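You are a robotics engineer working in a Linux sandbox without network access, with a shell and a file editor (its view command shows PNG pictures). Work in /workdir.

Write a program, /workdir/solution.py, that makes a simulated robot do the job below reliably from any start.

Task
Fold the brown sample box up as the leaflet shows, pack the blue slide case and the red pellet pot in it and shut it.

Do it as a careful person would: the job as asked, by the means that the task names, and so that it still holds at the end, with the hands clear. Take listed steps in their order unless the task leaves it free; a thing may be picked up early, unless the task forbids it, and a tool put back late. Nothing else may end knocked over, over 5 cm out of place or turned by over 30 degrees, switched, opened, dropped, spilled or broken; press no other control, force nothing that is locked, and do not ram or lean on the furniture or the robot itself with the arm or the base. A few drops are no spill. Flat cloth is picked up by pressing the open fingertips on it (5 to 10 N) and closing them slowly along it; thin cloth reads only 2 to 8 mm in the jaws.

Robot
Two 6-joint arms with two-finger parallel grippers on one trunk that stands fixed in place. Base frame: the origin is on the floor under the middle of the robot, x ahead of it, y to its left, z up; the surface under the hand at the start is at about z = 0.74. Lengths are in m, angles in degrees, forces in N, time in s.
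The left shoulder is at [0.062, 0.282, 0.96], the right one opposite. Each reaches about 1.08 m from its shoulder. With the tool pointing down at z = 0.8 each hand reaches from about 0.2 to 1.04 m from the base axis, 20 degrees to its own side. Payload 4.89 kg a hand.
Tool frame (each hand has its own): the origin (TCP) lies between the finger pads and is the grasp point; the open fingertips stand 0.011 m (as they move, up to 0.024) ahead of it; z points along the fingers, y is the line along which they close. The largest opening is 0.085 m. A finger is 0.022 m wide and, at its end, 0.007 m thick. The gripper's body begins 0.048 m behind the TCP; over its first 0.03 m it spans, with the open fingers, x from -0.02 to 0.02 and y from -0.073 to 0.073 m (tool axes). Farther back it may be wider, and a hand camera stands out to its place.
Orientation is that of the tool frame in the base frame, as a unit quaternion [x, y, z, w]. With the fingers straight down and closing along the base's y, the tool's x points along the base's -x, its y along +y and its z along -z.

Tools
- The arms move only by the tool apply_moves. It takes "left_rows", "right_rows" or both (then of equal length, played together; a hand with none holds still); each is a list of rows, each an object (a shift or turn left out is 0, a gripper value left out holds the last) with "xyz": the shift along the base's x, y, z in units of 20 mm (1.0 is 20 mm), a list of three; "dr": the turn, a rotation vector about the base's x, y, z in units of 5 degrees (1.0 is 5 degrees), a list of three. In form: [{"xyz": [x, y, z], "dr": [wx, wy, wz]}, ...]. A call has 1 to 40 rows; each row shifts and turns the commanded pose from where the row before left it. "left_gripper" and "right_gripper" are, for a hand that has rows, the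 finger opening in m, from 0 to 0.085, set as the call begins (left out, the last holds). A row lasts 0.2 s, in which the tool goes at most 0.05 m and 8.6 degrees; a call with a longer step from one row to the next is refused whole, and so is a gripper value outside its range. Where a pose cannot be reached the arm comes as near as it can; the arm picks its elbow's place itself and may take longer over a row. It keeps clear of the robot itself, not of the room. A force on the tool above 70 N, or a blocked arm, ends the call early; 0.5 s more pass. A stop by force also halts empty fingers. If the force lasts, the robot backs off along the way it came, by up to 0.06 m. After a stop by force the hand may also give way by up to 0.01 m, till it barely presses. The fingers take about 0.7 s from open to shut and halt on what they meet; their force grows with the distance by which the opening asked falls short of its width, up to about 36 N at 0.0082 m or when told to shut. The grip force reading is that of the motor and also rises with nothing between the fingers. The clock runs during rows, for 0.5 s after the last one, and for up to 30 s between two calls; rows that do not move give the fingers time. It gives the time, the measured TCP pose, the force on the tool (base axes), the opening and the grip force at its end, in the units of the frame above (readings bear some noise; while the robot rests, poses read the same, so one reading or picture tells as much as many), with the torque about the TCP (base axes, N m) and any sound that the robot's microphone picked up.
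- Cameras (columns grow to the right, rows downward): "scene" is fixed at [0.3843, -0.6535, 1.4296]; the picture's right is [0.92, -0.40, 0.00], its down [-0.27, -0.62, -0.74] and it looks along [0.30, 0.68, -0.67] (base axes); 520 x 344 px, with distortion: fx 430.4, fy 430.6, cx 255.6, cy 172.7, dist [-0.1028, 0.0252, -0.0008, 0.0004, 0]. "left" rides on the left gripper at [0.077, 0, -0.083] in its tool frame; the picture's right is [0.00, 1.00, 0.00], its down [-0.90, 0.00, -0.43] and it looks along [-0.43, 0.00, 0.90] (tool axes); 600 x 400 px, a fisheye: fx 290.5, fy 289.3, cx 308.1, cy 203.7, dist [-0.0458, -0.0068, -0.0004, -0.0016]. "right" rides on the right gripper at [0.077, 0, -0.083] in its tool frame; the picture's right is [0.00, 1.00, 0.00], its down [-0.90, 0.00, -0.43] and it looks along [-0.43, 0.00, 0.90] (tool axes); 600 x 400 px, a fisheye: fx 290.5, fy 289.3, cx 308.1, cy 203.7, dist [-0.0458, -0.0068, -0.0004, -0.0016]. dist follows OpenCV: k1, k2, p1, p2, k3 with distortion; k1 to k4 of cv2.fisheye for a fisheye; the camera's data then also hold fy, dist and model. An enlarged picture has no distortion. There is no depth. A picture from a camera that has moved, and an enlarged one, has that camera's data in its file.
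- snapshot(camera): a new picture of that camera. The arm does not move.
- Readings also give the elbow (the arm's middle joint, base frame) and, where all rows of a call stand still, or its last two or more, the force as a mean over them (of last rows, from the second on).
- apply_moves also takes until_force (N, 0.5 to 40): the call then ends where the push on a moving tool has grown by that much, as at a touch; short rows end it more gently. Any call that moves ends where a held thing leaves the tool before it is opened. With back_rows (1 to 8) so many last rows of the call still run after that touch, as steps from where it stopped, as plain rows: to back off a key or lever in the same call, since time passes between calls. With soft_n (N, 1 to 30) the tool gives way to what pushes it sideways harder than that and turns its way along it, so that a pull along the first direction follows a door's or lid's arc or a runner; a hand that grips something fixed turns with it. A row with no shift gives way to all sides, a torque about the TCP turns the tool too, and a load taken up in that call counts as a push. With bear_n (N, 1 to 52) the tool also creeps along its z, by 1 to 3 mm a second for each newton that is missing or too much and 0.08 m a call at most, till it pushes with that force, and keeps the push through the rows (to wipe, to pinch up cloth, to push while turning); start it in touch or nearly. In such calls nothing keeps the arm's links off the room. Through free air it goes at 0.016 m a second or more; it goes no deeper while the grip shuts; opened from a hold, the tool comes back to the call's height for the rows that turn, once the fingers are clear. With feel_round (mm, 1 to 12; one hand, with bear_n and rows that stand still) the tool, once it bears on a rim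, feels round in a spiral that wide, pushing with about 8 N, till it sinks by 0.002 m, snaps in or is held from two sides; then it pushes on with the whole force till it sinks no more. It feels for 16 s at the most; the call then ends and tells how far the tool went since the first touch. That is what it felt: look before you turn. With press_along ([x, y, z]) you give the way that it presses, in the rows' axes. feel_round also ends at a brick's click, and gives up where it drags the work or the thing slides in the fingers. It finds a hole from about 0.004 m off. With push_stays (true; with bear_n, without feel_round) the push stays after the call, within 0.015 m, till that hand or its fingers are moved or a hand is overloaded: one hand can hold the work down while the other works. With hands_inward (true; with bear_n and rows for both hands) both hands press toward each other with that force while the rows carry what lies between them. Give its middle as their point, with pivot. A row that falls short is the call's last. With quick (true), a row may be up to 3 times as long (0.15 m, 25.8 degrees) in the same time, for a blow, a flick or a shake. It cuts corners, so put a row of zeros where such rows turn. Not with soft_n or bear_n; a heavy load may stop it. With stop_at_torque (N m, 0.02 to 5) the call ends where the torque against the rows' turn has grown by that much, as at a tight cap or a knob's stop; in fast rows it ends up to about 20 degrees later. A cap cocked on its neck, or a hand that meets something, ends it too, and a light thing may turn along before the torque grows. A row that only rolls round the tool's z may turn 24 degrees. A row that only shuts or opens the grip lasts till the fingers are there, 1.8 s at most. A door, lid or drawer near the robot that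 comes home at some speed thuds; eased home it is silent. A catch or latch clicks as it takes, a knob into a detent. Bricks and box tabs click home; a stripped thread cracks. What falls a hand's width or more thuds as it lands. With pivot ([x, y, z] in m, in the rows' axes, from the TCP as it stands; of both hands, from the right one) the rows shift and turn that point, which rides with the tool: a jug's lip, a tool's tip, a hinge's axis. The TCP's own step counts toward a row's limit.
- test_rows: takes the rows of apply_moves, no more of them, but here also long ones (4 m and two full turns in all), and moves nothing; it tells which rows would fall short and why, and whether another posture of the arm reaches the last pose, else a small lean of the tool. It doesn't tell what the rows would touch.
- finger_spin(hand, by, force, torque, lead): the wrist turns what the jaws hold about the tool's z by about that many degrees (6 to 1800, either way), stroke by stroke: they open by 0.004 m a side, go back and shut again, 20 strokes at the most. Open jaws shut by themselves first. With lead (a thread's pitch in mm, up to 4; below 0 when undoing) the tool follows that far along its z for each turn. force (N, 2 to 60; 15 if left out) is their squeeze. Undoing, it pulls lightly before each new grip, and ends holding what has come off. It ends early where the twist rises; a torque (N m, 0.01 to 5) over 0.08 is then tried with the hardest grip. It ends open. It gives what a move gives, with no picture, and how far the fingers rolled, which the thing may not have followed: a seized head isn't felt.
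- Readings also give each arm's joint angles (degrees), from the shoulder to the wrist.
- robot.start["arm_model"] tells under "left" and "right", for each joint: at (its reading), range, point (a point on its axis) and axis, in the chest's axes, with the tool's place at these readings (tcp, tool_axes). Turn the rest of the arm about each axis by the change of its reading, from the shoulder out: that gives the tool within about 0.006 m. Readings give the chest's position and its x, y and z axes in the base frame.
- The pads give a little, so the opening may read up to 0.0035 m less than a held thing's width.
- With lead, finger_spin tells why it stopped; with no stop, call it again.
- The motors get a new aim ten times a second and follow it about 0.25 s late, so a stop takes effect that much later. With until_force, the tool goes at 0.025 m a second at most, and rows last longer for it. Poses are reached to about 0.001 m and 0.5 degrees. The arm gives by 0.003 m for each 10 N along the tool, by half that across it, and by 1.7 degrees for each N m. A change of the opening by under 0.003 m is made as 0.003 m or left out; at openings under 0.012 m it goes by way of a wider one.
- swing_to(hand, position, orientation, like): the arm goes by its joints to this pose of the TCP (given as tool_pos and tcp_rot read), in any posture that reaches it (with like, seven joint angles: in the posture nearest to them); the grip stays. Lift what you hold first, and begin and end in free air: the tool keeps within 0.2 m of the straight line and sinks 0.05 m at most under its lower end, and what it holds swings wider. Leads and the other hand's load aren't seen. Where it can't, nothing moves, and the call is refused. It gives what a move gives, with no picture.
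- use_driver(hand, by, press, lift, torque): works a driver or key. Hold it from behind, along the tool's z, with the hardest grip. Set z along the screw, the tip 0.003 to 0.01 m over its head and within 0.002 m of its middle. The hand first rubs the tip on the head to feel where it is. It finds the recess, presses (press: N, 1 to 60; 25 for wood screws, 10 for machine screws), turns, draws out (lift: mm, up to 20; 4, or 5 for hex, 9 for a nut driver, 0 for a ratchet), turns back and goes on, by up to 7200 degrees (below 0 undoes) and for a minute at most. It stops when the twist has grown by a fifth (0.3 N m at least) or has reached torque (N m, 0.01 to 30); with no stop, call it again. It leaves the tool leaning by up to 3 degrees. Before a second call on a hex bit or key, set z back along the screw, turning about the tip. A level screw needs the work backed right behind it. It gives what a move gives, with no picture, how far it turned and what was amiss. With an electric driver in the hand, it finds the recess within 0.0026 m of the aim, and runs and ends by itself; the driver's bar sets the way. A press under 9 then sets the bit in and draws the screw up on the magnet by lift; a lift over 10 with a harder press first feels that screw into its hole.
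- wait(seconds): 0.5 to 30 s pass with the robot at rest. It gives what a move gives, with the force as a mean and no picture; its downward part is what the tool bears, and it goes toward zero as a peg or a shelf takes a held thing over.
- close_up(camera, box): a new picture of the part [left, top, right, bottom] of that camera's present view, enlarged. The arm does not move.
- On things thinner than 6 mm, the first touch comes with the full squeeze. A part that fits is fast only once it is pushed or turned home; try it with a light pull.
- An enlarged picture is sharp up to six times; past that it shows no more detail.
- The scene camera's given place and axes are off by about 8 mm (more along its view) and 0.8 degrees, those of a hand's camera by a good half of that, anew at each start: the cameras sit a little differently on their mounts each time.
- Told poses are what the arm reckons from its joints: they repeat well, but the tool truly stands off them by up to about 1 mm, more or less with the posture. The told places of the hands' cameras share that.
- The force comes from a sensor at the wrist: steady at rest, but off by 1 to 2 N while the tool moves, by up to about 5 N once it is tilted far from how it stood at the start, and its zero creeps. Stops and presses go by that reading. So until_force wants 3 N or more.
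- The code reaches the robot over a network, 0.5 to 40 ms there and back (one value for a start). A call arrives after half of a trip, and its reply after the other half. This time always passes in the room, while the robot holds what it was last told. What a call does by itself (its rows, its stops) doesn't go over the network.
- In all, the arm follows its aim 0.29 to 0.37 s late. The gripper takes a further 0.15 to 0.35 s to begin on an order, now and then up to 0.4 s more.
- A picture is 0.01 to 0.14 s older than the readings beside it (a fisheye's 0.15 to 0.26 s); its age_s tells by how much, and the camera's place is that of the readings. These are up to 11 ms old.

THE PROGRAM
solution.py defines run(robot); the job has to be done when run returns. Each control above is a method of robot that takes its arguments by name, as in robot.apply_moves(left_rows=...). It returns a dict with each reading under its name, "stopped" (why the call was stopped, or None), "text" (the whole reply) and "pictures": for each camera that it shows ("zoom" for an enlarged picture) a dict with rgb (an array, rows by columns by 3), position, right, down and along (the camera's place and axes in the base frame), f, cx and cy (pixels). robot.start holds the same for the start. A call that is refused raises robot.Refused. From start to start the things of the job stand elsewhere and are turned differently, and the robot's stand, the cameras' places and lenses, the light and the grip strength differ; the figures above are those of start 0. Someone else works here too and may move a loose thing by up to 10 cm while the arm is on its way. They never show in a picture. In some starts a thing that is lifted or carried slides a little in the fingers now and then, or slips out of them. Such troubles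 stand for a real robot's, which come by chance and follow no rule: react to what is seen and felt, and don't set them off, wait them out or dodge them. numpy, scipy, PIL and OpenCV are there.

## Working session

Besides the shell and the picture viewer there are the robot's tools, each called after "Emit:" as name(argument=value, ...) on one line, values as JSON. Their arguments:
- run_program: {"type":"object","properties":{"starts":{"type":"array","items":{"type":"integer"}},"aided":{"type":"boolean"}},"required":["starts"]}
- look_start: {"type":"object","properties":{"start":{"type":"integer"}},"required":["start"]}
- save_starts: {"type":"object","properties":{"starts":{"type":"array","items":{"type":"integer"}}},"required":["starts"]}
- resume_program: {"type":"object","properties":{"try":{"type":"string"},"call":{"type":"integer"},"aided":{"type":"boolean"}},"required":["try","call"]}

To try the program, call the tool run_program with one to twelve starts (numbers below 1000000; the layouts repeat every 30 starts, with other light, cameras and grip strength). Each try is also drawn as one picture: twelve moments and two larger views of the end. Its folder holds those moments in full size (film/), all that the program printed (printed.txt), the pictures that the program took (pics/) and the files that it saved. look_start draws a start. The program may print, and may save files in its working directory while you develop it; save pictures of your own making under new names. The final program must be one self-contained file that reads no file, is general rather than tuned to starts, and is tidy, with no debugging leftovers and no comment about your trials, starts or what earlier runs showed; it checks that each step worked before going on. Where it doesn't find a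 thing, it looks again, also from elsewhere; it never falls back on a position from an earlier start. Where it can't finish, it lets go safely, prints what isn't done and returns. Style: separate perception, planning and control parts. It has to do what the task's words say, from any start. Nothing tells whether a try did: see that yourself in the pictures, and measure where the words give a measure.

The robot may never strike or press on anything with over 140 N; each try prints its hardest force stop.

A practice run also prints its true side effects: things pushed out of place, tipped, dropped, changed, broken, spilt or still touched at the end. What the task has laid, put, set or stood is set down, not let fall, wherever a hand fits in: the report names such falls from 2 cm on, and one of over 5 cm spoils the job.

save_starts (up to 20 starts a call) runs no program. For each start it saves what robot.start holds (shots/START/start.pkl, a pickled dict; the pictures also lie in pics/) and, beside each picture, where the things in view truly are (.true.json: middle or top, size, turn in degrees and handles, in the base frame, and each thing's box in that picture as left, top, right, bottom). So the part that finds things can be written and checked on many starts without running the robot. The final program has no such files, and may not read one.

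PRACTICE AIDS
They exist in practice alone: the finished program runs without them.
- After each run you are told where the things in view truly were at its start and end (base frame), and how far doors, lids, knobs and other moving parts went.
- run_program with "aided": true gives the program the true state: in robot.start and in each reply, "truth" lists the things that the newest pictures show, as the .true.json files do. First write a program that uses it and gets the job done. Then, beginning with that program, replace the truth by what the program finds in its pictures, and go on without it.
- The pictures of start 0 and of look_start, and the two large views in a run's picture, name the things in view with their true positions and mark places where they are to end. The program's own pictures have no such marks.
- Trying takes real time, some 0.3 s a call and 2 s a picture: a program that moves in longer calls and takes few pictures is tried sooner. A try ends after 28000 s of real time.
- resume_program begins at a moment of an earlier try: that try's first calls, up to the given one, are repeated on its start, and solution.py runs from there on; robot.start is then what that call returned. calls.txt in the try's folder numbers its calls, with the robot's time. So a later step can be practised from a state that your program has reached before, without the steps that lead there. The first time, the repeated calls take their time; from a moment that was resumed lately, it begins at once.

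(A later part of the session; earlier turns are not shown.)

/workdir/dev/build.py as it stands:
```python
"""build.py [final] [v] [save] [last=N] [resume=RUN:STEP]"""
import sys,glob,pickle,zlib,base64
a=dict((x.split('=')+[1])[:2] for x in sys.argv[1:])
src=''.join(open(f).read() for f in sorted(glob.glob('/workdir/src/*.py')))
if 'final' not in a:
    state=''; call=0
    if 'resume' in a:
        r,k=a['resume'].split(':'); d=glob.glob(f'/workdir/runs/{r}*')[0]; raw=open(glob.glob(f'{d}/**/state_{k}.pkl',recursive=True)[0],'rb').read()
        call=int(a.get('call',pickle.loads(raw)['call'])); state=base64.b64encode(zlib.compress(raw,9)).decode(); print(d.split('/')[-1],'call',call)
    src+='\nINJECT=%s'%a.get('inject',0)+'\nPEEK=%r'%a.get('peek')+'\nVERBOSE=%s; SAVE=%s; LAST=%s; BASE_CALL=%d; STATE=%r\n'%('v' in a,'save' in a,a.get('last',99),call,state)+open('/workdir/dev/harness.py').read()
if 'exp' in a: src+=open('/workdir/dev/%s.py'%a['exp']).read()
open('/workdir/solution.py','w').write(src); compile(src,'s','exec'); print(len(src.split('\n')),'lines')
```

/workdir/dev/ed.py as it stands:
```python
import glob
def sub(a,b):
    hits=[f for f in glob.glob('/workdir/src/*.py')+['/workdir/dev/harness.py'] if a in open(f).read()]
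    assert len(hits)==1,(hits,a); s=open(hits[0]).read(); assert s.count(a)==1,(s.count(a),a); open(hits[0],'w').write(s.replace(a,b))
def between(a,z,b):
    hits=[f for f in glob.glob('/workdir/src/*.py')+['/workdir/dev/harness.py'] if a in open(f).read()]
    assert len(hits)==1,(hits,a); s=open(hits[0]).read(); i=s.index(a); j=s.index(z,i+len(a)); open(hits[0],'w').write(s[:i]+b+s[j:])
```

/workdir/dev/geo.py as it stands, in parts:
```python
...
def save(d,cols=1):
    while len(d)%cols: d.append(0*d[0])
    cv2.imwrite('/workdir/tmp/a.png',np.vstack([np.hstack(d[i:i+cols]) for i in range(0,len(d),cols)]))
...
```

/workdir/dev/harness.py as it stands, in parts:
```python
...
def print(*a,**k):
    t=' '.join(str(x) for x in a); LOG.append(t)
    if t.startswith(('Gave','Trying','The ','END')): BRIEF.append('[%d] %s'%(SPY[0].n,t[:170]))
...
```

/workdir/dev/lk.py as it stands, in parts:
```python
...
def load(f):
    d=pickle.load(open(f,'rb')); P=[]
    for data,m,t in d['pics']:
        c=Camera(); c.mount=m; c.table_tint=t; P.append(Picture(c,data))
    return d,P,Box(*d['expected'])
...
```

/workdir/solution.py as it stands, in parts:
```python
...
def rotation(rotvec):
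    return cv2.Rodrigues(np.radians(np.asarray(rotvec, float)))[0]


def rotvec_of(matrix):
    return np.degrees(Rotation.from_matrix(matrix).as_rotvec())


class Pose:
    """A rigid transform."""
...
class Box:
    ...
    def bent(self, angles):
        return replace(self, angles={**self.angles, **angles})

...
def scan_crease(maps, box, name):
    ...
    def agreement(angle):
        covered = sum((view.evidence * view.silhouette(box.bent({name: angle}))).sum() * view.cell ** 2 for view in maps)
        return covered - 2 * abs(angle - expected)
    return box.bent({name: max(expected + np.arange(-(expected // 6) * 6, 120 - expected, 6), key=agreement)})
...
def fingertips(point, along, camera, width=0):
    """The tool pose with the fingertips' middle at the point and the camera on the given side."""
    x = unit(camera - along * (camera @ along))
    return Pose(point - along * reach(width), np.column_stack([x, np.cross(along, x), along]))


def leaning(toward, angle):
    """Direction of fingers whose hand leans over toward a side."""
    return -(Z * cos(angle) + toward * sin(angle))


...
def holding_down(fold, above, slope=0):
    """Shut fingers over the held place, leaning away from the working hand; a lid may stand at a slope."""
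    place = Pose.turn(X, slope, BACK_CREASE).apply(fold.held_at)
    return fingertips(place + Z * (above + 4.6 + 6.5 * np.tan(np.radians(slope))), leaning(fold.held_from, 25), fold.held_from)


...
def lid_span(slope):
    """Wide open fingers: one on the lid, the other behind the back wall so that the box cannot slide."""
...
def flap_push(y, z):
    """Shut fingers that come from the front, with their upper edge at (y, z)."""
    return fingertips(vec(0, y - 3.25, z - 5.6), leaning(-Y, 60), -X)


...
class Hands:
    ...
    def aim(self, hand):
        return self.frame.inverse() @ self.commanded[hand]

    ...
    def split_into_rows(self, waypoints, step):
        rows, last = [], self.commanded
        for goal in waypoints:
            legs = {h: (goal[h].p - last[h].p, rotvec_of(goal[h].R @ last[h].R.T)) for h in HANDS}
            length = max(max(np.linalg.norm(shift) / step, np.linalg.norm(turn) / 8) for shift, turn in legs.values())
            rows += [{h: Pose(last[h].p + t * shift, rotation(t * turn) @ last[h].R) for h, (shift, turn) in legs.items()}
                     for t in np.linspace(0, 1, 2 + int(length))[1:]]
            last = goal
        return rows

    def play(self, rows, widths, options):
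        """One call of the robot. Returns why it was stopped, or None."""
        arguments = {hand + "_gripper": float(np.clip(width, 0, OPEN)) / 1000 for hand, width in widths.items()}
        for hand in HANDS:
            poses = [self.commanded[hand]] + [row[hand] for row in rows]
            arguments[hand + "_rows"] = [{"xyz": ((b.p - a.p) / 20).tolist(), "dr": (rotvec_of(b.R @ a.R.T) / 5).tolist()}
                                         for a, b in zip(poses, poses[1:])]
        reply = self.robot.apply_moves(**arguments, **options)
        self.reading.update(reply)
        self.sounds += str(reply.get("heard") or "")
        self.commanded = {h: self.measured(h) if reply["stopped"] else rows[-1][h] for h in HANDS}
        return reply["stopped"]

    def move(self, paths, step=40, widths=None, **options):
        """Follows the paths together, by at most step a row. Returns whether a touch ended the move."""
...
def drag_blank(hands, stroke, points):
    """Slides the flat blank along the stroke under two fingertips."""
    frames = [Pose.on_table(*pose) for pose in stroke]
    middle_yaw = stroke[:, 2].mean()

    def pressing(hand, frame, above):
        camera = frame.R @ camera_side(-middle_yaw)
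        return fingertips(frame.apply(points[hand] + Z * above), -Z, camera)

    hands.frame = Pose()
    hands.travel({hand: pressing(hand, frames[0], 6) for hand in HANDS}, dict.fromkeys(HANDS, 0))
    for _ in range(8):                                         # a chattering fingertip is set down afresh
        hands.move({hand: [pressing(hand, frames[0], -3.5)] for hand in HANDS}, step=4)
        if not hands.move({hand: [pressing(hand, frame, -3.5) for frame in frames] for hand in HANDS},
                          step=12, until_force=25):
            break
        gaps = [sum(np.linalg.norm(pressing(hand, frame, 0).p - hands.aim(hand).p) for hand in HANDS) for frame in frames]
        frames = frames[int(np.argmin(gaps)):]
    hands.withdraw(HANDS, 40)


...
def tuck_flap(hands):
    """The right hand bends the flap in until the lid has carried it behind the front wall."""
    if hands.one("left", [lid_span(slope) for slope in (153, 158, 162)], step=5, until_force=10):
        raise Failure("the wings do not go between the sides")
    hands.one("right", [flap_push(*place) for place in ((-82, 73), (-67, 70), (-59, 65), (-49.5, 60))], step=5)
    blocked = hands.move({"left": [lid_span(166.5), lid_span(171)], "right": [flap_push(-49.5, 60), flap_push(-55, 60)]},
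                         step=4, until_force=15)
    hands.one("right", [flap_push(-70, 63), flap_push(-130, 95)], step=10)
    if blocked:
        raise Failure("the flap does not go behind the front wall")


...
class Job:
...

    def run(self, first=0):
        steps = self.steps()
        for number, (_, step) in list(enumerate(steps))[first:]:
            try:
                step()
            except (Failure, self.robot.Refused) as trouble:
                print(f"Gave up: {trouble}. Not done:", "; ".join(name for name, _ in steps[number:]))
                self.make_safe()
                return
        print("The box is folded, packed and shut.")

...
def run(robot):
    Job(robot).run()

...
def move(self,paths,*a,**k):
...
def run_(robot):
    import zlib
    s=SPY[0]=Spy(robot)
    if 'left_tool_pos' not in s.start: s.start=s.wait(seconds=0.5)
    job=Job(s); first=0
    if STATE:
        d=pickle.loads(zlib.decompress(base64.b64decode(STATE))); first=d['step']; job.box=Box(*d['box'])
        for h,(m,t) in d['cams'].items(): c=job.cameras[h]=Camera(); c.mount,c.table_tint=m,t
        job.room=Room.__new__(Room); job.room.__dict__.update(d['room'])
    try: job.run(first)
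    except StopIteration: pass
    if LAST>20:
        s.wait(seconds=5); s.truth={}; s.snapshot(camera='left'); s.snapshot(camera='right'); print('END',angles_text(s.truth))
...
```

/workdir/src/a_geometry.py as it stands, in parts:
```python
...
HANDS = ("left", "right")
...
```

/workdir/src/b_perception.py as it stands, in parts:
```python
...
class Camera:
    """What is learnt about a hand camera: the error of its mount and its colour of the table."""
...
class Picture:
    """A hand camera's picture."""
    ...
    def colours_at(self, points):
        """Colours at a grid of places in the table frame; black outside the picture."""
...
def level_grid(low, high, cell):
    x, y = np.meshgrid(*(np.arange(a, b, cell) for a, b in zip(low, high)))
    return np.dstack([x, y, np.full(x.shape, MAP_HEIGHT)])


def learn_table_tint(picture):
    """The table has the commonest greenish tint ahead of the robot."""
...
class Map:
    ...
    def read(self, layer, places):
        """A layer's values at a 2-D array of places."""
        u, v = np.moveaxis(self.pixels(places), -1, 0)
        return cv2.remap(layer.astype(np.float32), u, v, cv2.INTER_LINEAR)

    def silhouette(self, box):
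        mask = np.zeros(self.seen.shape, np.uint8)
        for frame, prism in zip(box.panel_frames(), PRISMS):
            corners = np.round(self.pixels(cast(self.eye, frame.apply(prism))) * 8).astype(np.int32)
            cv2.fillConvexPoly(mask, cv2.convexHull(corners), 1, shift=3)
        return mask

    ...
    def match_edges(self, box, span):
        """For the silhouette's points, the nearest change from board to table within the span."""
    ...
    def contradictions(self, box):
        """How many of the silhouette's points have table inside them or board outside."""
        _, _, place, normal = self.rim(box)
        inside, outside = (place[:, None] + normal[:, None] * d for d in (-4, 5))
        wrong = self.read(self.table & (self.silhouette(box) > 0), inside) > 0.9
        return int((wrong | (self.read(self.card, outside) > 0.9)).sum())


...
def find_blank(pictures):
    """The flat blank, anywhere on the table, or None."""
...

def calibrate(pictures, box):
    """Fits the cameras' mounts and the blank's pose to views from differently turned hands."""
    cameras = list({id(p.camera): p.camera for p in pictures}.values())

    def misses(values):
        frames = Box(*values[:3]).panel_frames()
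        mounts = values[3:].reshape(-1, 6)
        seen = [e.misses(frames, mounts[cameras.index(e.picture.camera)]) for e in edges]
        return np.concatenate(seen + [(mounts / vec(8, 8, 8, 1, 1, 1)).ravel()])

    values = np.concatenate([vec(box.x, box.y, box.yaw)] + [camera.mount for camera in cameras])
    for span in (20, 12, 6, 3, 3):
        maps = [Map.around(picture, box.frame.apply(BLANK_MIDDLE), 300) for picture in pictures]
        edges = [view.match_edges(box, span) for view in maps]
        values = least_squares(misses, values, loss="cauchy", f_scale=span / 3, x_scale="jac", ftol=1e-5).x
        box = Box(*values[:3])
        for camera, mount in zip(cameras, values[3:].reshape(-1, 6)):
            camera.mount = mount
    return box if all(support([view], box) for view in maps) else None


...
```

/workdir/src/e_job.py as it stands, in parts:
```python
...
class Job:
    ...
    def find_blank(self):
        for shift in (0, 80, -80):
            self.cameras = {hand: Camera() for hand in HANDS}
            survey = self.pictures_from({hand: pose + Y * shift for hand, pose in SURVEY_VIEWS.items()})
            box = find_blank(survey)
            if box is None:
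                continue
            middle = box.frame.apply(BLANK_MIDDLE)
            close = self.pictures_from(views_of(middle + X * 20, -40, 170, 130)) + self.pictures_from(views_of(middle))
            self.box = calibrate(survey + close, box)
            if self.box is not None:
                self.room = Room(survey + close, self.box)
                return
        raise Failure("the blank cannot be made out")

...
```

```bash
cd /workdir; cat > tmp/cal.py <<'E'
import sys,glob,pickle,json,os
from PIL import Image
src=''.join(open(f).read() for f in sorted(glob.glob('/workdir/src/*.py'))); exec(src)
np.set_printoptions(precision=1,suppress=True)
def loadpics(d,k=0):
    fs=sorted(f for f in glob.glob(d+'/pics/*.png') if not os.path.basename(f).startswith('000'))[6*k:6*k+6]; cams={h:Camera() for h in HANDS}; P=[]
    for f in fs:
        p=json.load(open(f[:-3]+'json')); p['rgb']=np.array(Image.open(f))[...,:3]; c=cams[f.split('_')[-1][:-4]]; pic=Picture(c,p)
        if c.table_tint is None: learn_table_tint(pic)
        P.append(pic)
    return P,fs
if __name__=='__main__':
    P,fs=loadpics(sys.argv[1]); print([f[-14:] for f in fs])
    b=find_blank(P[:2]); print(b)
    if b:
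        _s=support; tiles=[]
        def support(maps,box):
            v=maps[0]; n=len(v.match_edges(box,2).normal); print(box,n,v.contradictions(box),_s(maps,box),v.picture.camera.mount)
            im=v.picture.colours_at(level_grid(v.low,v.low+600,1)).astype(np.uint8)[...,::-1].copy()
            im[v.table]//=2; im[v.card,2]=255
            for c in cv2.findContours(v.silhouette(box),0,1)[0]: cv2.polylines(im,[c],True,(255,0,0))
            tiles.append(cv2.resize(im,(400,400))); return 1
        calibrate(P,b); cv2.imwrite('tmp/a.png',np.vstack([np.hstack(tiles[:3]),np.hstack(tiles[3:])]))
E
python3 tmp/cal.py runs/064_start0; sed -n 1,12p runs/064_start0/calls.txt | cut -c1-120
```

```text
['s/002_left.png', '/003_right.png', 's/006_left.png', '/007_right.png', 's/010_left.png', '/011_right.png']
Box(x=np.float64(513.4192824894675), y=np.float64(131.97301018656609), yaw=np.float64(-108.54340101173632), angles={}, lid_down=False)
Box(x=np.float64(516.8047600354407), y=np.float64(130.41344395424272), yaw=np.float64(-107.62388004415456), angles={}, lid_down=False) 189 7 119 [ 0.7 -0.2 -2.9 -0.4  0.1 -0.8]
Box(x=np.float64(516.8047600354407), y=np.float64(130.41344395424272), yaw=np.float64(-107.62388004415456), angles={}, lid_down=False) 80 18 0 [ 2.4 -2.5 -2.  -0.1 -0.3 -0.2]
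Box(x=np.float64(516.8047600354407), y=np.float64(130.41344395424272), yaw=np.float64(-107.62388004415456), angles={}, lid_down=False) 173 0 173 [ 0.7 -0.2 -2.9 -0.4  0.1 -0.8]
Box(x=np.float64(516.8047600354407), y=np.float64(130.41344395424272), yaw=np.float64(-107.62388004415456), angles={}, lid_down=False) 158 0 158 [ 2.4 -2.5 -2.  -0.1 -0.3 -0.2]
Box(x=np.float64(516.8047600354407), y=np.float64(130.41344395424272), yaw=np.float64(-107.62388004415456), angles={}, lid_down=False) 179 1 169 [ 0.7 -0.2 -2.9 -0.4  0.1 -0.8]
Box(x=np.float64(516.8047600354407), y=np.float64(130.41344395424272), yaw=np.float64(-107.62388004415456), angles={}, lid_down=False) 187 0 187 [ 2.4 -2.5 -2.  -0.1 -0.3 -0.2]
1 2.8 s apply_moves
2 2.9 s snapshot
3 2.9 s snapshot
4 6.8 s apply_moves
5 6.9 s snapshot
6 6.9 s snapshot
7 12.2 s apply_moves
8 12.2 s snapshot
9 12.3 s snapshot
10 17.2 s apply_moves
11 17.2 s snapshot
12 17.3 s snapshot
```

View /workdir/tmp/a.png

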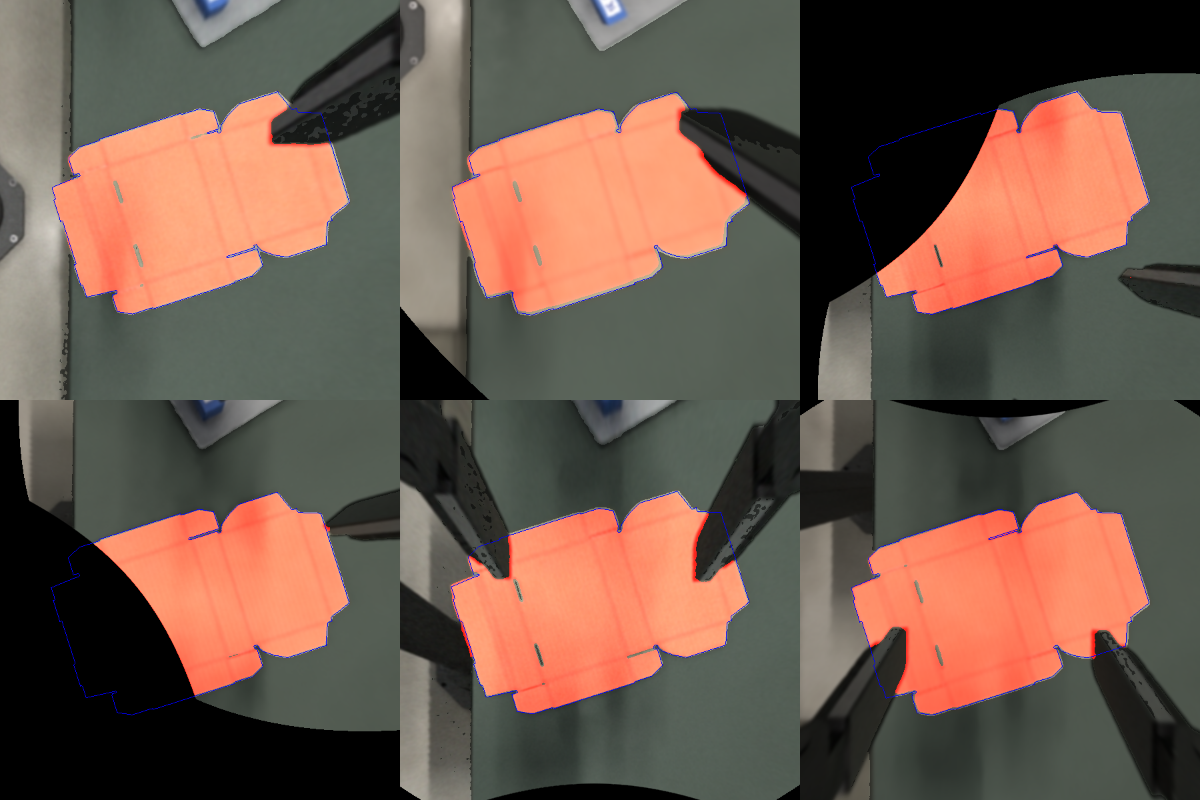

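```bash
cd /workdir; python3 -c "
from PIL import Image
a=[Image.open(f'runs/064_start0/pics/{n}.png').convert('RGB') for n in ('002_left','003_right')]
o=Image.new('RGB',(1200,400)); o.paste(a[0],(0,0)); o.paste(a[1],(600,0)); o.save('tmp/b.png')"
```

```text
(no output)
```

View /workdir/tmp/b.png

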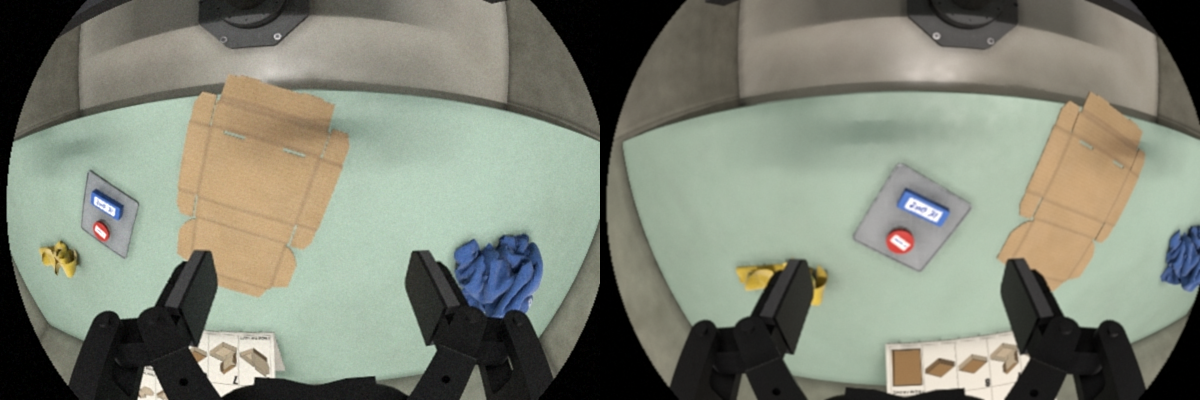

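```bash
cd /workdir; python3 - <<'E'
import sys; sys.path.insert(0,'dev')
from ed import *
sub('''def calibrate(pictures, box):
    """Fits the cameras' mounts and the blank's pose to views from differently turned hands."""
''','''def calibrate(far, close, box):
    """Fits the cameras' mounts and the blank's pose to views from differently turned hands."""
    pictures = far + close
''')
sub("for view in maps) else None","for view in maps[len(far):]) else None")
sub("calibrate(survey + close, box)","calibrate(survey, close, box)")
E
python3 dev/build.py v save inject=0.3; python3 dev/smoke.py runs/064_start0; head -3 tmp/smoke/log.txt | cut -c1-200
```

```text
1670 lines

smoke ok after 9 moves
== 0 find the blank (call 0, 0 s real)
[9] found [ 516.8  130.4 -107.6]  |  | true 
  edge 370.0 mounts [ 0.7 -0.2 -2.9 -0.4  0.1 -0.8] [ 2.4 -2.5 -2.  -0.1 -0.3 -0.2] spots [495. 150. -72.] [485. 150. -72.] [520. 100.   0.]
```

Emit:
run_program(starts=[31,32,33,35], aided=true)

```text
start 31: the program ran to its end; ended at 729 s after 364 calls; force stops 0; side effects: none; picture: runs/066_start31/film.png
truly, at the start (base frame, m): brown sample box middle [0.472, 0.139, 0.741], turned -105.0 degrees; blue slide case middle [0.569, -0.28, 0.753], turned -143.0 degrees; brown sample box inside top [0.473, 0.138, 0.743], turned -105.0 degrees; red pellet pot middle [0.528, -0.218, 0.753], turned -157.0 degrees; grey sample tray middle [0.547, -0.247, 0.744], turned -147.0 degrees; brown sample box left back ear middle [0.584, 0.224, 0.741], turned to 0.0 degrees (shut 90.0, open 0.0); brown sample box left lid wing middle [0.664, 0.193, 0.741], turned to 0.0 degrees (shut 90.0, open 0.0); brown sample box left side middle [0.501, 0.247, 0.741], turned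 to 0.0 degrees (shut 90.0, open 0.0); brown sample box right back ear middle [0.526, 0.008, 0.741], turned to 0.0 degrees (shut 90.0, open 0.0); brown sample box back wall middle [0.556, 0.116, 0.741], turned to -0.0 degrees (shut 90.0, open 0.0); brown sample box right lid wing middle [0.611, -0.005, 0.741], turned to 0.0 degrees (shut 90.0, open 0.0); brown sample box lid middle [0.635, 0.095, 0.741], turned to -0.0 degrees (shut 90.0, open 0.0); brown sample box left front ear middle [0.415, 0.27, 0.741], turned to -0.0 degrees (shut 90.0, open 0.0); brown sample box right side middle [0.442, 0.031, 0.741], turned to 0.0 degrees (shut 90.0, open 0.0); brown sample box lid flap middle [0.71, 0.075, 0.741], turned to 0.0 degrees (shut 90.0, open 0.0); sample box leaflet middle [0.867, -0.103, 0.873], turned -94.0 degrees
truly, at the end (base frame, m): brown sample box inside top [0.521, 0.101, 0.743], turned -1.0 degrees; brown sample box wall top middle [0.52, 0.036, 0.782], turned to 90.8 degrees (shut 90.0, open 0.0); brown sample box front wall middle [0.52, 0.032, 0.762], turned to 89.3 degrees (shut 90.0, open 0.0); brown sample box back wall middle [0.522, 0.167, 0.762], turned to 87.7 degrees (shut 90.0, open 0.0); brown sample box inner wall middle [0.52, 0.04, 0.762], turned to 88.2 degrees (shut 90.0, open 0.0); brown sample box lid flap middle [0.52, 0.044, 0.762], turned to 85.2 degrees (shut 90.0, open 0.0); brown sample box lid middle [0.521, 0.106, 0.78], turned to 94.4 degrees (shut 90.0, open 0.0); brown sample box left lid wing middle [0.434, 0.105, 0.765], turned to 89.2 degrees (shut 90.0, open 0.0); brown sample box left side middle [0.429, 0.1, 0.762], turned to 89.7 degrees (shut 90.0, open 0.0); brown sample box right side middle [0.613, 0.098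, 0.762], turned to 89.4 degrees (shut 90.0, open 0.0); grey sample tray middle [0.547, -0.247, 0.744], turned -147.0 degrees; sample box leaflet middle [0.867, -0.103, 0.873], turned -94.0 degrees
truly, parts that move: brown sample box left back ear turns from 90 (shut) to 0 (open) degrees: 0 at the start, -7.2 to 163.8 on the way, 89.3 at the end; brown sample box left lid wing turns from 90 (shut) to 0 (open) degrees: 0 at the start, 0 to 172 on the way, 89.2 at the end; brown sample box left side turns from 90 (shut) to 0 (open) degrees: 0 at the start, 0 to 134.1 on the way, 89.7 at the end; brown sample box right back ear turns from 90 (shut) to 0 (open) degrees: 0 at the start, 0 to 161.1 on the way, 89.3 at the end; brown sample box back wall turns from 90 (shut) to 0 (open) degrees: -0 at the start, -0.1 to 90.6 on the way, 87.7 at the end; brown sample box right lid wing turns from 90 (shut) to 0 (open) degrees: 0 at the start, 0 to 172 on the way, 89.3 at the end; brown sample box lid turns from 90 (shut) to 0 (open) degrees: -0 at the start, -0.2 to 94.4 on the way, 94.4 at the end; brown sample box left front ear turns from 90 (shut) to 0 (open) degrees: -0 at the start, -1.4 to 161.8 on the way, 89.5 at the end
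[76] The estimate is shifted by [-22.4  59.2] (box frame) before: the left ears do not stay in
[168] The estimate is shifted by [37.4 14.1] (box frame) before: the back wall does not stay up
[178] Trying again: the side wall is not in the fingers
[223] The estimate is shifted by [59.1  2.5] (box frame) before: the right wing does not stay up
[235] Trying again: the panel's edge gave no hold
[261] The estimate is shifted by [-27.8   3.4] (box frame) before: the flap does not stay up
[361] The box is folded, packed and shut.
[364] END FW 89 BW 88 LID 94 FLAP 85 LW 89 RW 89 IW 88 WT 91 LBE 89 RBE 89 LFE 90 RFE 90

start 32: the program ran to its end; ended at 753 s after 374 calls; force stops 0; side effects: none; picture: runs/066_start32/film.png
truly, at the start (base frame, m): brown sample box middle [0.486, 0.233, 0.741], turned -58.0 degrees; blue slide case middle [0.373, -0.03, 0.753], turned 21.0 degrees; brown sample box inside top [0.488, 0.234, 0.743], turned -58.0 degrees; red pellet pot middle [0.394, -0.102, 0.753], turned 7.0 degrees; brown sample box left lid wing middle [0.578, 0.411, 0.741], turned to 0.0 degrees (shut 90.0, open 0.0); brown sample box left back ear middle [0.5, 0.374, 0.741], turned to 0.0 degrees (shut 90.0, open 0.0); brown sample box lid middle [0.63, 0.323, 0.741], turned to 0.0 degrees (shut 90.0, open 0.0); grey sample tray middle [0.384, -0.068, 0.744], turned 17.0 degrees; brown sample box back wall middle [0.56, 0.28, 0.741], turned to -0.0 degrees (shut 90.0, open 0.0); brown sample box lid flap middle [0.696, 0.364, 0.741], turned to 0.0 degrees (shut 90.0, open 0.0); brown sample box left side middle [0.427, 0.328, 0.741], turned to 0.0 degrees (shut 90.0, open 0.0); brown sample box right front ear middle [0.471, 0.091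, 0.741], turned to -0.0 degrees (shut 90.0, open 0.0); brown sample box right lid wing middle [0.686, 0.238, 0.741], turned to 0.0 degrees (shut 90.0, open 0.0); yellow lens cloth middle [0.63, -0.382, 0.762], its own corners [[0.596, -0.302, 0.741], [0.586, -0.374, 0.758], [0.646, -0.515, 0.741], [0.599, -0.399, 0.768]], 18% lying open; brown sample box right side middle [0.546, 0.138, 0.741], turned to 0.0 degrees (shut 90.0, open 0.0); brown sample box right back ear middle [0.619, 0.184, 0.741], turned to 0.0 degrees (shut 90.0, open 0.0)
truly, at the end (base frame, m): brown sample box inside top [0.521, 0.138, 0.743], turned 0.0 degrees; brown sample box wall top middle [0.521, 0.073, 0.783], turned to 90.4 degrees (shut 90.0, open 0.0); brown sample box front wall middle [0.521, 0.07, 0.762], turned to 89.3 degrees (shut 90.0, open 0.0); brown sample box back wall middle [0.521, 0.204, 0.762], turned to 89.5 degrees (shut 90.0, open 0.0); brown sample box inner wall middle [0.521, 0.077, 0.762], turned to 88.6 degrees (shut 90.0, open 0.0); brown sample box lid flap middle [0.521, 0.081, 0.762], turned to 87.4 degrees (shut 90.0, open 0.0); brown sample box lid middle [0.521, 0.142, 0.78], turned to 92.7 degrees (shut 90.0, open 0.0); brown sample box left lid wing middle [0.434, 0.14, 0.765], turned to 89.2 degrees (shut 90.0, open 0.0); brown sample box left side middle [0.43, 0.137, 0.762], turned to 89.4 degrees (shut 90.0, open 0.0); brown sample box right side middle [0.613, 0.137, 0.762], turned to 89.2 degrees (shut 90.0, open 0.0); grey sample tray middle [0.384, -0.068, 0.744], turned 17.0 degrees; sample box leaflet middle [0.923, 0.073, 0.873], turned -91.0 degrees
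truly, parts that move: brown sample box left lid wing turns from 90 (shut) to 0 (open) degrees: 0 at the start, 0 to 172 on the way, 89.2 at the end; brown sample box left back ear turns from 90 (shut) to 0 (open) degrees: 0 at the start, 0 to 161.6 on the way, 89.5 at the end; brown sample box lid turns from 90 (shut) to 0 (open) degrees: 0 at the start, 0 to 92.7 on the way, 92.7 at the end; brown sample box back wall turns from 90 (shut) to 0 (open) degrees: -0 at the start, -0.2 to 90.6 on the way, 89.5 at the end; brown sample box lid flap turns from 90 (shut) to 0 (open) degrees: 0 at the start, 0 to 126 on the way, 87.4 at the end; brown sample box left side turns from 90 (shut) to 0 (open) degrees: 0 at the start, 0 to 134.1 on the way, 89.4 at the end; brown sample box right front ear turns from 90 (shut) to 0 (open) degrees: -0 at the start, -1.3 to 157.2 on the way, 89.5 at the end; brown sample box right lid wing turns from 90 (shut) to 0 (open) degrees: 0 at the start, 0 to 172 on the way, 87.3 at the end
[165] The estimate is shifted by [28.6 33.7] (box frame) before: the back wall does not stay up
[172] Trying again: something is in the way
[238] The estimate is shifted by [56.   8.8] (box frame) before: the flap does not stay up
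[252] Trying again: the panel's edge gave no hold
[336] The estimate is shifted by [-24.8  29.5] (box frame) before: the lid does not stay shut
[346] Trying again: the lid does not swing freely
[371] The box is folded, packed and shut.
[374] END FW 89 BW 90 LID 93 FLAP 87 LW 89 RW 87 IW 89 WT 90 LBE 90 RBE 90 LFE 90 RFE 90

start 33: the program ran to its end; ended at 704 s after 342 calls; force stops 0; side effects: none; picture: runs/066_start33/film.png
truly, at the start (base frame, m): brown sample box middle [0.517, 0.191, 0.741], turned -31.0 degrees; blue slide case middle [0.423, -0.081, 0.753], turned 73.0 degrees; brown sample box inside top [0.517, 0.192, 0.743], turned -31.0 degrees; red pellet pot middle [0.493, -0.109, 0.753], turned 59.0 degrees; brown sample box lid middle [0.603, 0.336, 0.741], turned to 0.0 degrees (shut 90.0, open 0.0); brown sample box lid flap middle [0.643, 0.403, 0.741], turned to 0.0 degrees (shut 90.0, open 0.0); brown sample box right lid wing middle [0.692, 0.286, 0.741], turned to 0.0 degrees (shut 90.0, open 0.0); brown sample box back wall middle [0.561, 0.266, 0.741], turned to -0.0 degrees (shut 90.0, open 0.0); brown sample box right back ear middle [0.657, 0.208, 0.741], turned to 0.0 degrees (shut 90.0, open 0.0); brown sample box left lid wing middle [0.517, 0.391, 0.741], turned to 0.0 degrees (shut 90.0, open 0.0); brown sample box left back ear middle [0.465, 0.322, 0.741], turned to 0.0 degrees (shut 90.0, open 0.0); grey sample tray middle [0.461, -0.096, 0.744], turned 69.0 degrees; brown sample box right side middle [0.613, 0.134, 0.741], turned to 0.0 degrees (shut 90.0, open 0.0); brown sample box right front ear middle [0.567, 0.057, 0.741], turned to -0.0 degrees (shut 90.0, open 0.0); brown sample box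 left side middle [0.42, 0.248, 0.741], turned to 0.0 degrees (shut 90.0, open 0.0); brown sample box inner wall middle [0.448, 0.075, 0.741], turned to 0.0 degrees (shut 90.0, open 0.0)
truly, at the end (base frame, m): brown sample box inside top [0.521, 0.109, 0.743], turned 0.0 degrees; brown sample box wall top middle [0.521, 0.044, 0.783], turned to 90.3 degrees (shut 90.0, open 0.0); brown sample box front wall middle [0.521, 0.041, 0.762], turned to 89.3 degrees (shut 90.0, open 0.0); brown sample box back wall middle [0.521, 0.174, 0.762], turned to 88.9 degrees (shut 90.0, open 0.0); brown sample box inner wall middle [0.521, 0.048, 0.762], turned to 88.8 degrees (shut 90.0, open 0.0); brown sample box lid flap middle [0.521, 0.052, 0.762], turned to 86.9 degrees (shut 90.0, open 0.0); brown sample box lid middle [0.521, 0.113, 0.78], turned to 93.0 degrees (shut 90.0, open 0.0); brown sample box left lid wing middle [0.433, 0.111, 0.765], turned to 89.5 degrees (shut 90.0, open 0.0); brown sample box right side middle [0.612, 0.107, 0.762], turned to 89.2 degrees (shut 90.0, open 0.0); brown sample box left side middle [0.429, 0.107, 0.762], turned to 89.9 degrees (shut 90.0, open 0.0); grey sample tray middle [0.461, -0.096, 0.744], turned 69.0 degrees; sample box leaflet middle [0.887, 0.064, 0.873], turned -107.0 degrees
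truly, parts that move: brown sample box lid turns from 90 (shut) to 0 (open) degrees: 0 at the start, 0 to 93 on the way, 93 at the end; brown sample box lid flap turns from 90 (shut) to 0 (open) degrees: 0 at the start, 0 to 126.1 on the way, 86.9 at the end; brown sample box right lid wing turns from 90 (shut) to 0 (open) degrees: 0 at the start, 0 to 172 on the way, 88.9 at the end; brown sample box back wall turns from 90 (shut) to 0 (open) degrees: -0 at the start, -0 to 90.6 on the way, 88.9 at the end; brown sample box right back ear turns from 90 (shut) to 0 (open) degrees: 0 at the start, 0 to 158.6 on the way, 89.4 at the end; brown sample box left lid wing turns from 90 (shut) to 0 (open) degrees: 0 at the start, 0 to 172 on the way, 89.5 at the end; brown sample box left back ear turns from 90 (shut) to 0 (open) degrees: 0 at the start, -0.1 to 156.7 on the way, 89.4 at the end; brown sample box right side turns from 90 (shut) to 0 (open) degrees: 0 at the start, 0 to 132.1 on the way, 89.2 at the end
[17] The estimate is shifted by [27.  56.3] (box frame) before: the left side does not stay up
[17] The estimate is shifted by [ 29.9 -34.1] (box frame) before: the blank does not follow the hands
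[205] The estimate is shifted by [-64.8   9.1] (box frame) before: the right wing does not stay up
[217] Trying again: the panel's edge gave no hold
[339] The box is folded, packed and shut.
[342] END FW 89 BW 89 LID 93 FLAP 87 LW 90 RW 89 IW 89 WT 90 LBE 89 RBE 89 LFE 90 RFE 90

start 35: the program ran to its end; ended at 801 s after 380 calls; force stops 0; side effects: none; picture: runs/066_start35/film.png
truly, at the start (base frame, m): brown sample box middle [0.502, 0.227, 0.741], turned 6.0 degrees; blue slide case middle [0.458, -0.103, 0.753], turned 131.0 degrees; brown sample box inside top [0.501, 0.229, 0.743], turned 6.0 degrees; red pellet pot middle [0.518, -0.057, 0.753], turned 117.0 degrees; yellow lens cloth middle [0.63, -0.382, 0.762], its own corners [[0.596, -0.302, 0.741], [0.586, -0.374, 0.758], [0.646, -0.515, 0.741], [0.599, -0.399, 0.768]], 18% lying open; brown sample box back wall middle [0.492, 0.314, 0.741], turned to -0.0 degrees (shut 90.0, open 0.0); brown sample box lid middle [0.483, 0.396, 0.741], turned to 0.0 degrees (shut 90.0, open 0.0); brown sample box right lid wing middle [0.584, 0.409, 0.741], turned to 0.0 degrees (shut 90.0, open 0.0); brown sample box right back ear middle [0.603, 0.326, 0.741], turned to 0.0 degrees (shut 90.0, open 0.0); brown sample box lid flap middle [0.475, 0.473, 0.741], turned to 0.0 degrees (shut 90.0, open 0.0); brown sample box left lid wing middle [0.381, 0.387, 0.741], turned to 0.0 degrees (shut 90.0, open 0.0); brown sample box left back ear middle [0.381, 0.301, 0.741], turned to 0.0 degrees (shut 90.0, open 0.0); grey sample tray middle [0.49, -0.078, 0.744], turned 127.0 degrees; brown sample box right side middle [0.613, 0.24, 0.741], turned to 0.0 degrees (shut 90.0, open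 0.0); sample box leaflet middle [0.887, 0.018, 0.873], turned -95.0 degrees; brown sample box left side middle [0.39, 0.215, 0.741], turned to 0.0 degrees (shut 90.0, open 0.0)
truly, at the end (base frame, m): brown sample box inside top [0.52, 0.129, 0.743], turned 0.0 degrees; brown sample box wall top middle [0.521, 0.064, 0.783], turned to 90.0 degrees (shut 90.0, open 0.0); brown sample box front wall middle [0.521, 0.061, 0.762], turned to 89.3 degrees (shut 90.0, open 0.0); brown sample box inner wall middle [0.521, 0.068, 0.762], turned to 89.0 degrees (shut 90.0, open 0.0); brown sample box back wall middle [0.52, 0.195, 0.762], turned to 88.9 degrees (shut 90.0, open 0.0); brown sample box lid flap middle [0.521, 0.072, 0.762], turned to 86.5 degrees (shut 90.0, open 0.0); brown sample box lid middle [0.52, 0.134, 0.78], turned to 93.3 degrees (shut 90.0, open 0.0); grey sample tray middle [0.49, -0.078, 0.744], turned 127.0 degrees; brown sample box right side middle [0.612, 0.128, 0.762], turned to 89.3 degrees (shut 90.0, open 0.0); brown sample box left side middle [0.429, 0.127, 0.762], turned to 89.6 degrees (shut 90.0, open 0.0); sample box leaflet middle [0.887, 0.018, 0.873], turned -95.0 degrees
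truly, parts that move: brown sample box back wall turns from 90 (shut) to 0 (open) degrees: -0 at the start, -0.2 to 90.6 on the way, 88.9 at the end; brown sample box lid turns from 90 (shut) to 0 (open) degrees: 0 at the start, 0 to 93.3 on the way, 93.3 at the end; brown sample box right lid wing turns from 90 (shut) to 0 (open) degrees: 0 at the start, 0 to 172 on the way, 89.4 at the end; brown sample box right back ear turns from 90 (shut) to 0 (open) degrees: 0 at the start, 0 to 162.2 on the way, 89.4 at the end; brown sample box lid flap turns from 90 (shut) to 0 (open) degrees: 0 at the start, 0 to 123.5 on the way, 86.5 at the end; brown sample box left lid wing turns from 90 (shut) to 0 (open) degrees: 0 at the start, 0 to 172 on the way, 89.8 at the end; brown sample box left back ear turns from 90 (shut) to 0 (open) degrees: 0 at the start, -0.9 to 158.6 on the way, 89.4 at the end; brown sample box right side turns from 90 (shut) to 0 (open) degrees: 0 at the start, 0 to 129.6 on the way, 89.3 at the end
[67] The estimate is shifted by [49.4 28.6] (box frame) before: the right ears do not stay in
[102] The estimate is shifted by [-32.4  -6.2] (box frame) before: the left ears do not stay in
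[138] The estimate is shifted by [ 17.5 -44.6] (box frame) before: the front wall does not lock
[144] Trying again: the side wall is not in the fingers
[243] The estimate is shifted by [52.1 30.1] (box frame) before: the right wing does not stay up
[255] Trying again: the panel's edge gave no hold
[377] The box is folded, packed and shut.
[380] END FW 89 BW 89 LID 93 FLAP 86 RW 89 IW 89 WT 90 LBE 89 RBE 89 LFE 90 RFE 90
```

```bash
cd /workdir; ls runs | tail -5; cp -r src tmp/src_backup_0104; python3 dev/build.py final; awk 'length>120{print FILENAME": "FNR": "length}' src/*.py; python3 -m pyflakes solution.py 2>&1 | head; python3 - <<'E'
import re,collections
s=open('/workdir/solution.py').read()
names=re.findall(r'^\s*(?:def|class) (\w+)',s,re.M)+re.findall(r'\b([A-Z][A-Z_]{2,})\b',s)
c=collections.Counter(re.findall(r'\w+',s))
print('used once:',sorted({n for n in names if c[n]==1}))
E
```

```text
065_start35
066_start31
066_start32
066_start33
066_start35
1548 lines
src/b_perception.py: 205: 121
src/c_planning.py: 129: 127
src/d_control.py: 35: 122
src/d_control.py: 45: 122
src/d_control.py: 155: 122
src/d_control.py: 428: 121
python3.13: No module named pyflakes
used once: ['MORPH_CLOSE', 'MORPH_OPEN', 'TCP', 'TM_CCORR', '__add__', '__matmul__']
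```

```bash
cd /workdir; python3 - <<'E'
import sys; sys.path.insert(0,'dev')
from ed import *
sub("""        covered = sum((view.evidence * view.silhouette(box.bent({name: angle}))).sum() * view.cell ** 2 for view in maps)
""","""        trial = box.bent({name: angle})
        covered = sum((view.evidence * view.silhouette(trial)).sum() * view.cell ** 2 for view in maps)
""")
sub("""    return fingertips(place + Z * (above + 4.6 + 6.5 * np.tan(np.radians(slope))), leaning(fold.held_from, 25), fold.held_from)
""","""    height = above + 4.6 + 6.5 * np.tan(np.radians(slope))
    return fingertips(place + Z * height, leaning(fold.held_from, 25), fold.held_from)
""")
sub("""            rows += [{h: Pose(last[h].p + t * shift, rotation(t * turn) @ last[h].R) for h, (shift, turn) in legs.items()}
                     for t in np.linspace(0, 1, 2 + int(length))[1:]]
""","""            for t in np.linspace(0, 1, 2 + int(length))[1:]:
                rows.append({h: Pose(last[h].p + t * shift, rotation(t * turn) @ last[h].R)
                             for h, (shift, turn) in legs.items()})
""")
sub("""            arguments[hand + "_rows"] = [{"xyz": ((b.p - a.p) / 20).tolist(), "dr": (rotvec_of(b.R @ a.R.T) / 5).tolist()}
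""","""            arguments[hand + "_rows"] = [{"xyz": ((b.p - a.p) / 20).tolist(),
                                          "dr": (rotvec_of(b.R @ a.R.T) / 5).tolist()}
""")
sub("""        gaps = [sum(np.linalg.norm(pressing(hand, frame, 0).p - hands.aim(hand).p) for hand in HANDS) for frame in frames]
""","""        gaps = [sum(np.linalg.norm(pressing(hand, frame, 0).p - hands.aim(hand).p) for hand in HANDS)
                for frame in frames]
""")
sub("""    blocked = hands.move({"left": [lid_span(166.5), lid_span(171)], "right": [flap_push(-49.5, 60), flap_push(-55, 60)]},
                         step=4, until_force=15)
""","""    blocked = hands.move({"left": [lid_span(166.5), lid_span(171)],
                          "right": [flap_push(-49.5, 60), flap_push(-55, 60)]}, step=4, until_force=15)
""")
sub("""    def run(self, first=0):
        steps = self.steps()
        for number, (_, step) in list(enumerate(steps))[first:]:
""","""    def run(self):
        steps = self.steps()
        for number, (_, step) in enumerate(steps):
""")
sub("""    try: job.run(first)
""","""    allsteps=job.steps()[first:]; job.steps=lambda: allsteps
    try: job.run()
""")
E
awk 'length>120{print FILENAME": "FNR": "length}' src/*.py; python3 dev/build.py final; python3 dev/smoke.py runs/064_start8; grep -n -i "start\b\|trial\|debug\|open(\|pickle\|truth" solution.py | head -30; grep -n "#" solution.py | grep -v "=====" | cut -c1-170
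```

```text
1553 lines
smoke ok after 9 moves
380:        trial, score = replace(box, x=x, y=y, yaw=yaw), 0
382:            shape = view.silhouette(trial)
392:            best = replace(trial, x=x + (column - pad) * maps[0].cell, y=y + (row - pad) * maps[0].cell)
401:        trial = box.bent({name: angle})
402:        covered = sum((view.evidence * view.silhouette(trial)).sum() * view.cell ** 2 for view in maps)
414:        return np.concatenate([e.misses(frames) for e in edges] + [(values - start) / 10])
416:    values = start = vec(box.x, box.y, box.yaw, *(box.angles.get(name, 0) for name in creases))
574:def flight(start, goal, height):
576:    (heading0, lean0), (heading1, lean1) = heading_and_lean(start.R), heading_and_lean(goal.R)
577:    high0, high1 = (vec(*pose.p[:2], max(pose.p[2], height + reach(0))) for pose in (start, goal))
846:    start = vec(box.x, box.y, spot[2] + wrap(box.yaw - spot[2]))
849:    ends = placed(np.array([start, spot]), pivot)[:, 0]
850:    yaws = start[2] + (spot[2] - start[2]) * t
880:        self.robot, self.reading = robot, dict(robot.start)
20:# Geometry
24:TABLE = np.array([0.0, 0.0, 0.74])                 # table top in the base frame, m
27:SIDE = {"left": -1, "right": 1}                    # sign of x in the box frame
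121:CARD = 3.0                                         # thickness of the board
125:WALL = 41.3                                        # from a wall's lower crease to its upper one
146:    lid_down: bool = False                         # lying on its back wall and lid, the tray raised
182:    berth: float                                   # x of its place in the box
198:# Perception
201:CARD_TINT = vec(0.28, -0.18)                       # log(R/G), log(B/G) of the board less the table's
202:MAP_HEIGHT = CARD / 2                              # pictures are laid onto this level
203:WORK_AREA = ((150, -620), (1050, 780))             # corners of the table area that is surveyed
531:# Planning: tool poses
534:OPEN = 85.0                                        # widest opening of the fingers
535:TRAVEL_HEIGHT = 150.0                              # of the fingertips, between two places of work
536:CLEAR_HEIGHT = 62.0                                # below which they may meet the walls
537:CARRY_HEIGHT = 56.5                                # at which a held item just passes over the walls
538:FINGER_ROOM, AMPLE_ROOM = 15.0, 26.0               # needed and wished for beside an item
782:# Planning: where the box is worked on and how it gets there
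788:    best: tuple                                    # x, y, yaw at which both arms work best
789:    half_outline: tuple                            # of the area that the box and the hands need
790:    wrists: tuple                                  # the left and right wrists' most awkward places
804:WRIST_RANGE = (290, 815)                           # from an arm's foot, seen from above
873:# Control: the two hands
938:            if stopped and "left the tool" in stopped:         # also said when a bent finger straightens
1006:# Control: skills. Each works in the box frame and leaves the hands in free air.
1009:STIFF_ALONG, STIFF_ACROSS = 3.0, 4.5               # of an arm, N per mm, along and across the tool
1023:    for _ in range(8):                                         # a chattering fingertip is set down afresh
1276:    if wall + lid < 65:                                        # lying low, it is lifted by its far end
1281:    else:                                                      # creased before, it is pushed near its crease
1332:# The job
1388:    # Looking
1432:    # Moving the box
1454:    # Folding
1506:    # Packing and shutting
```

```bash
cd /workdir; sed -i 's/\btrial\b/candidate/g' src/b_perception.py; awk 'length>120{print FILENAME": "FNR": "length}' src/*.py; python3 dev/build.py final; python3 dev/smoke.py runs/064_start8; cp solution.py tmp/solution_final_a.py; md5sum solution.py
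```

```text
1553 lines
smoke ok after 9 moves
bece1275dfb8ce5e1031075d5f1c8589  solution.py
```

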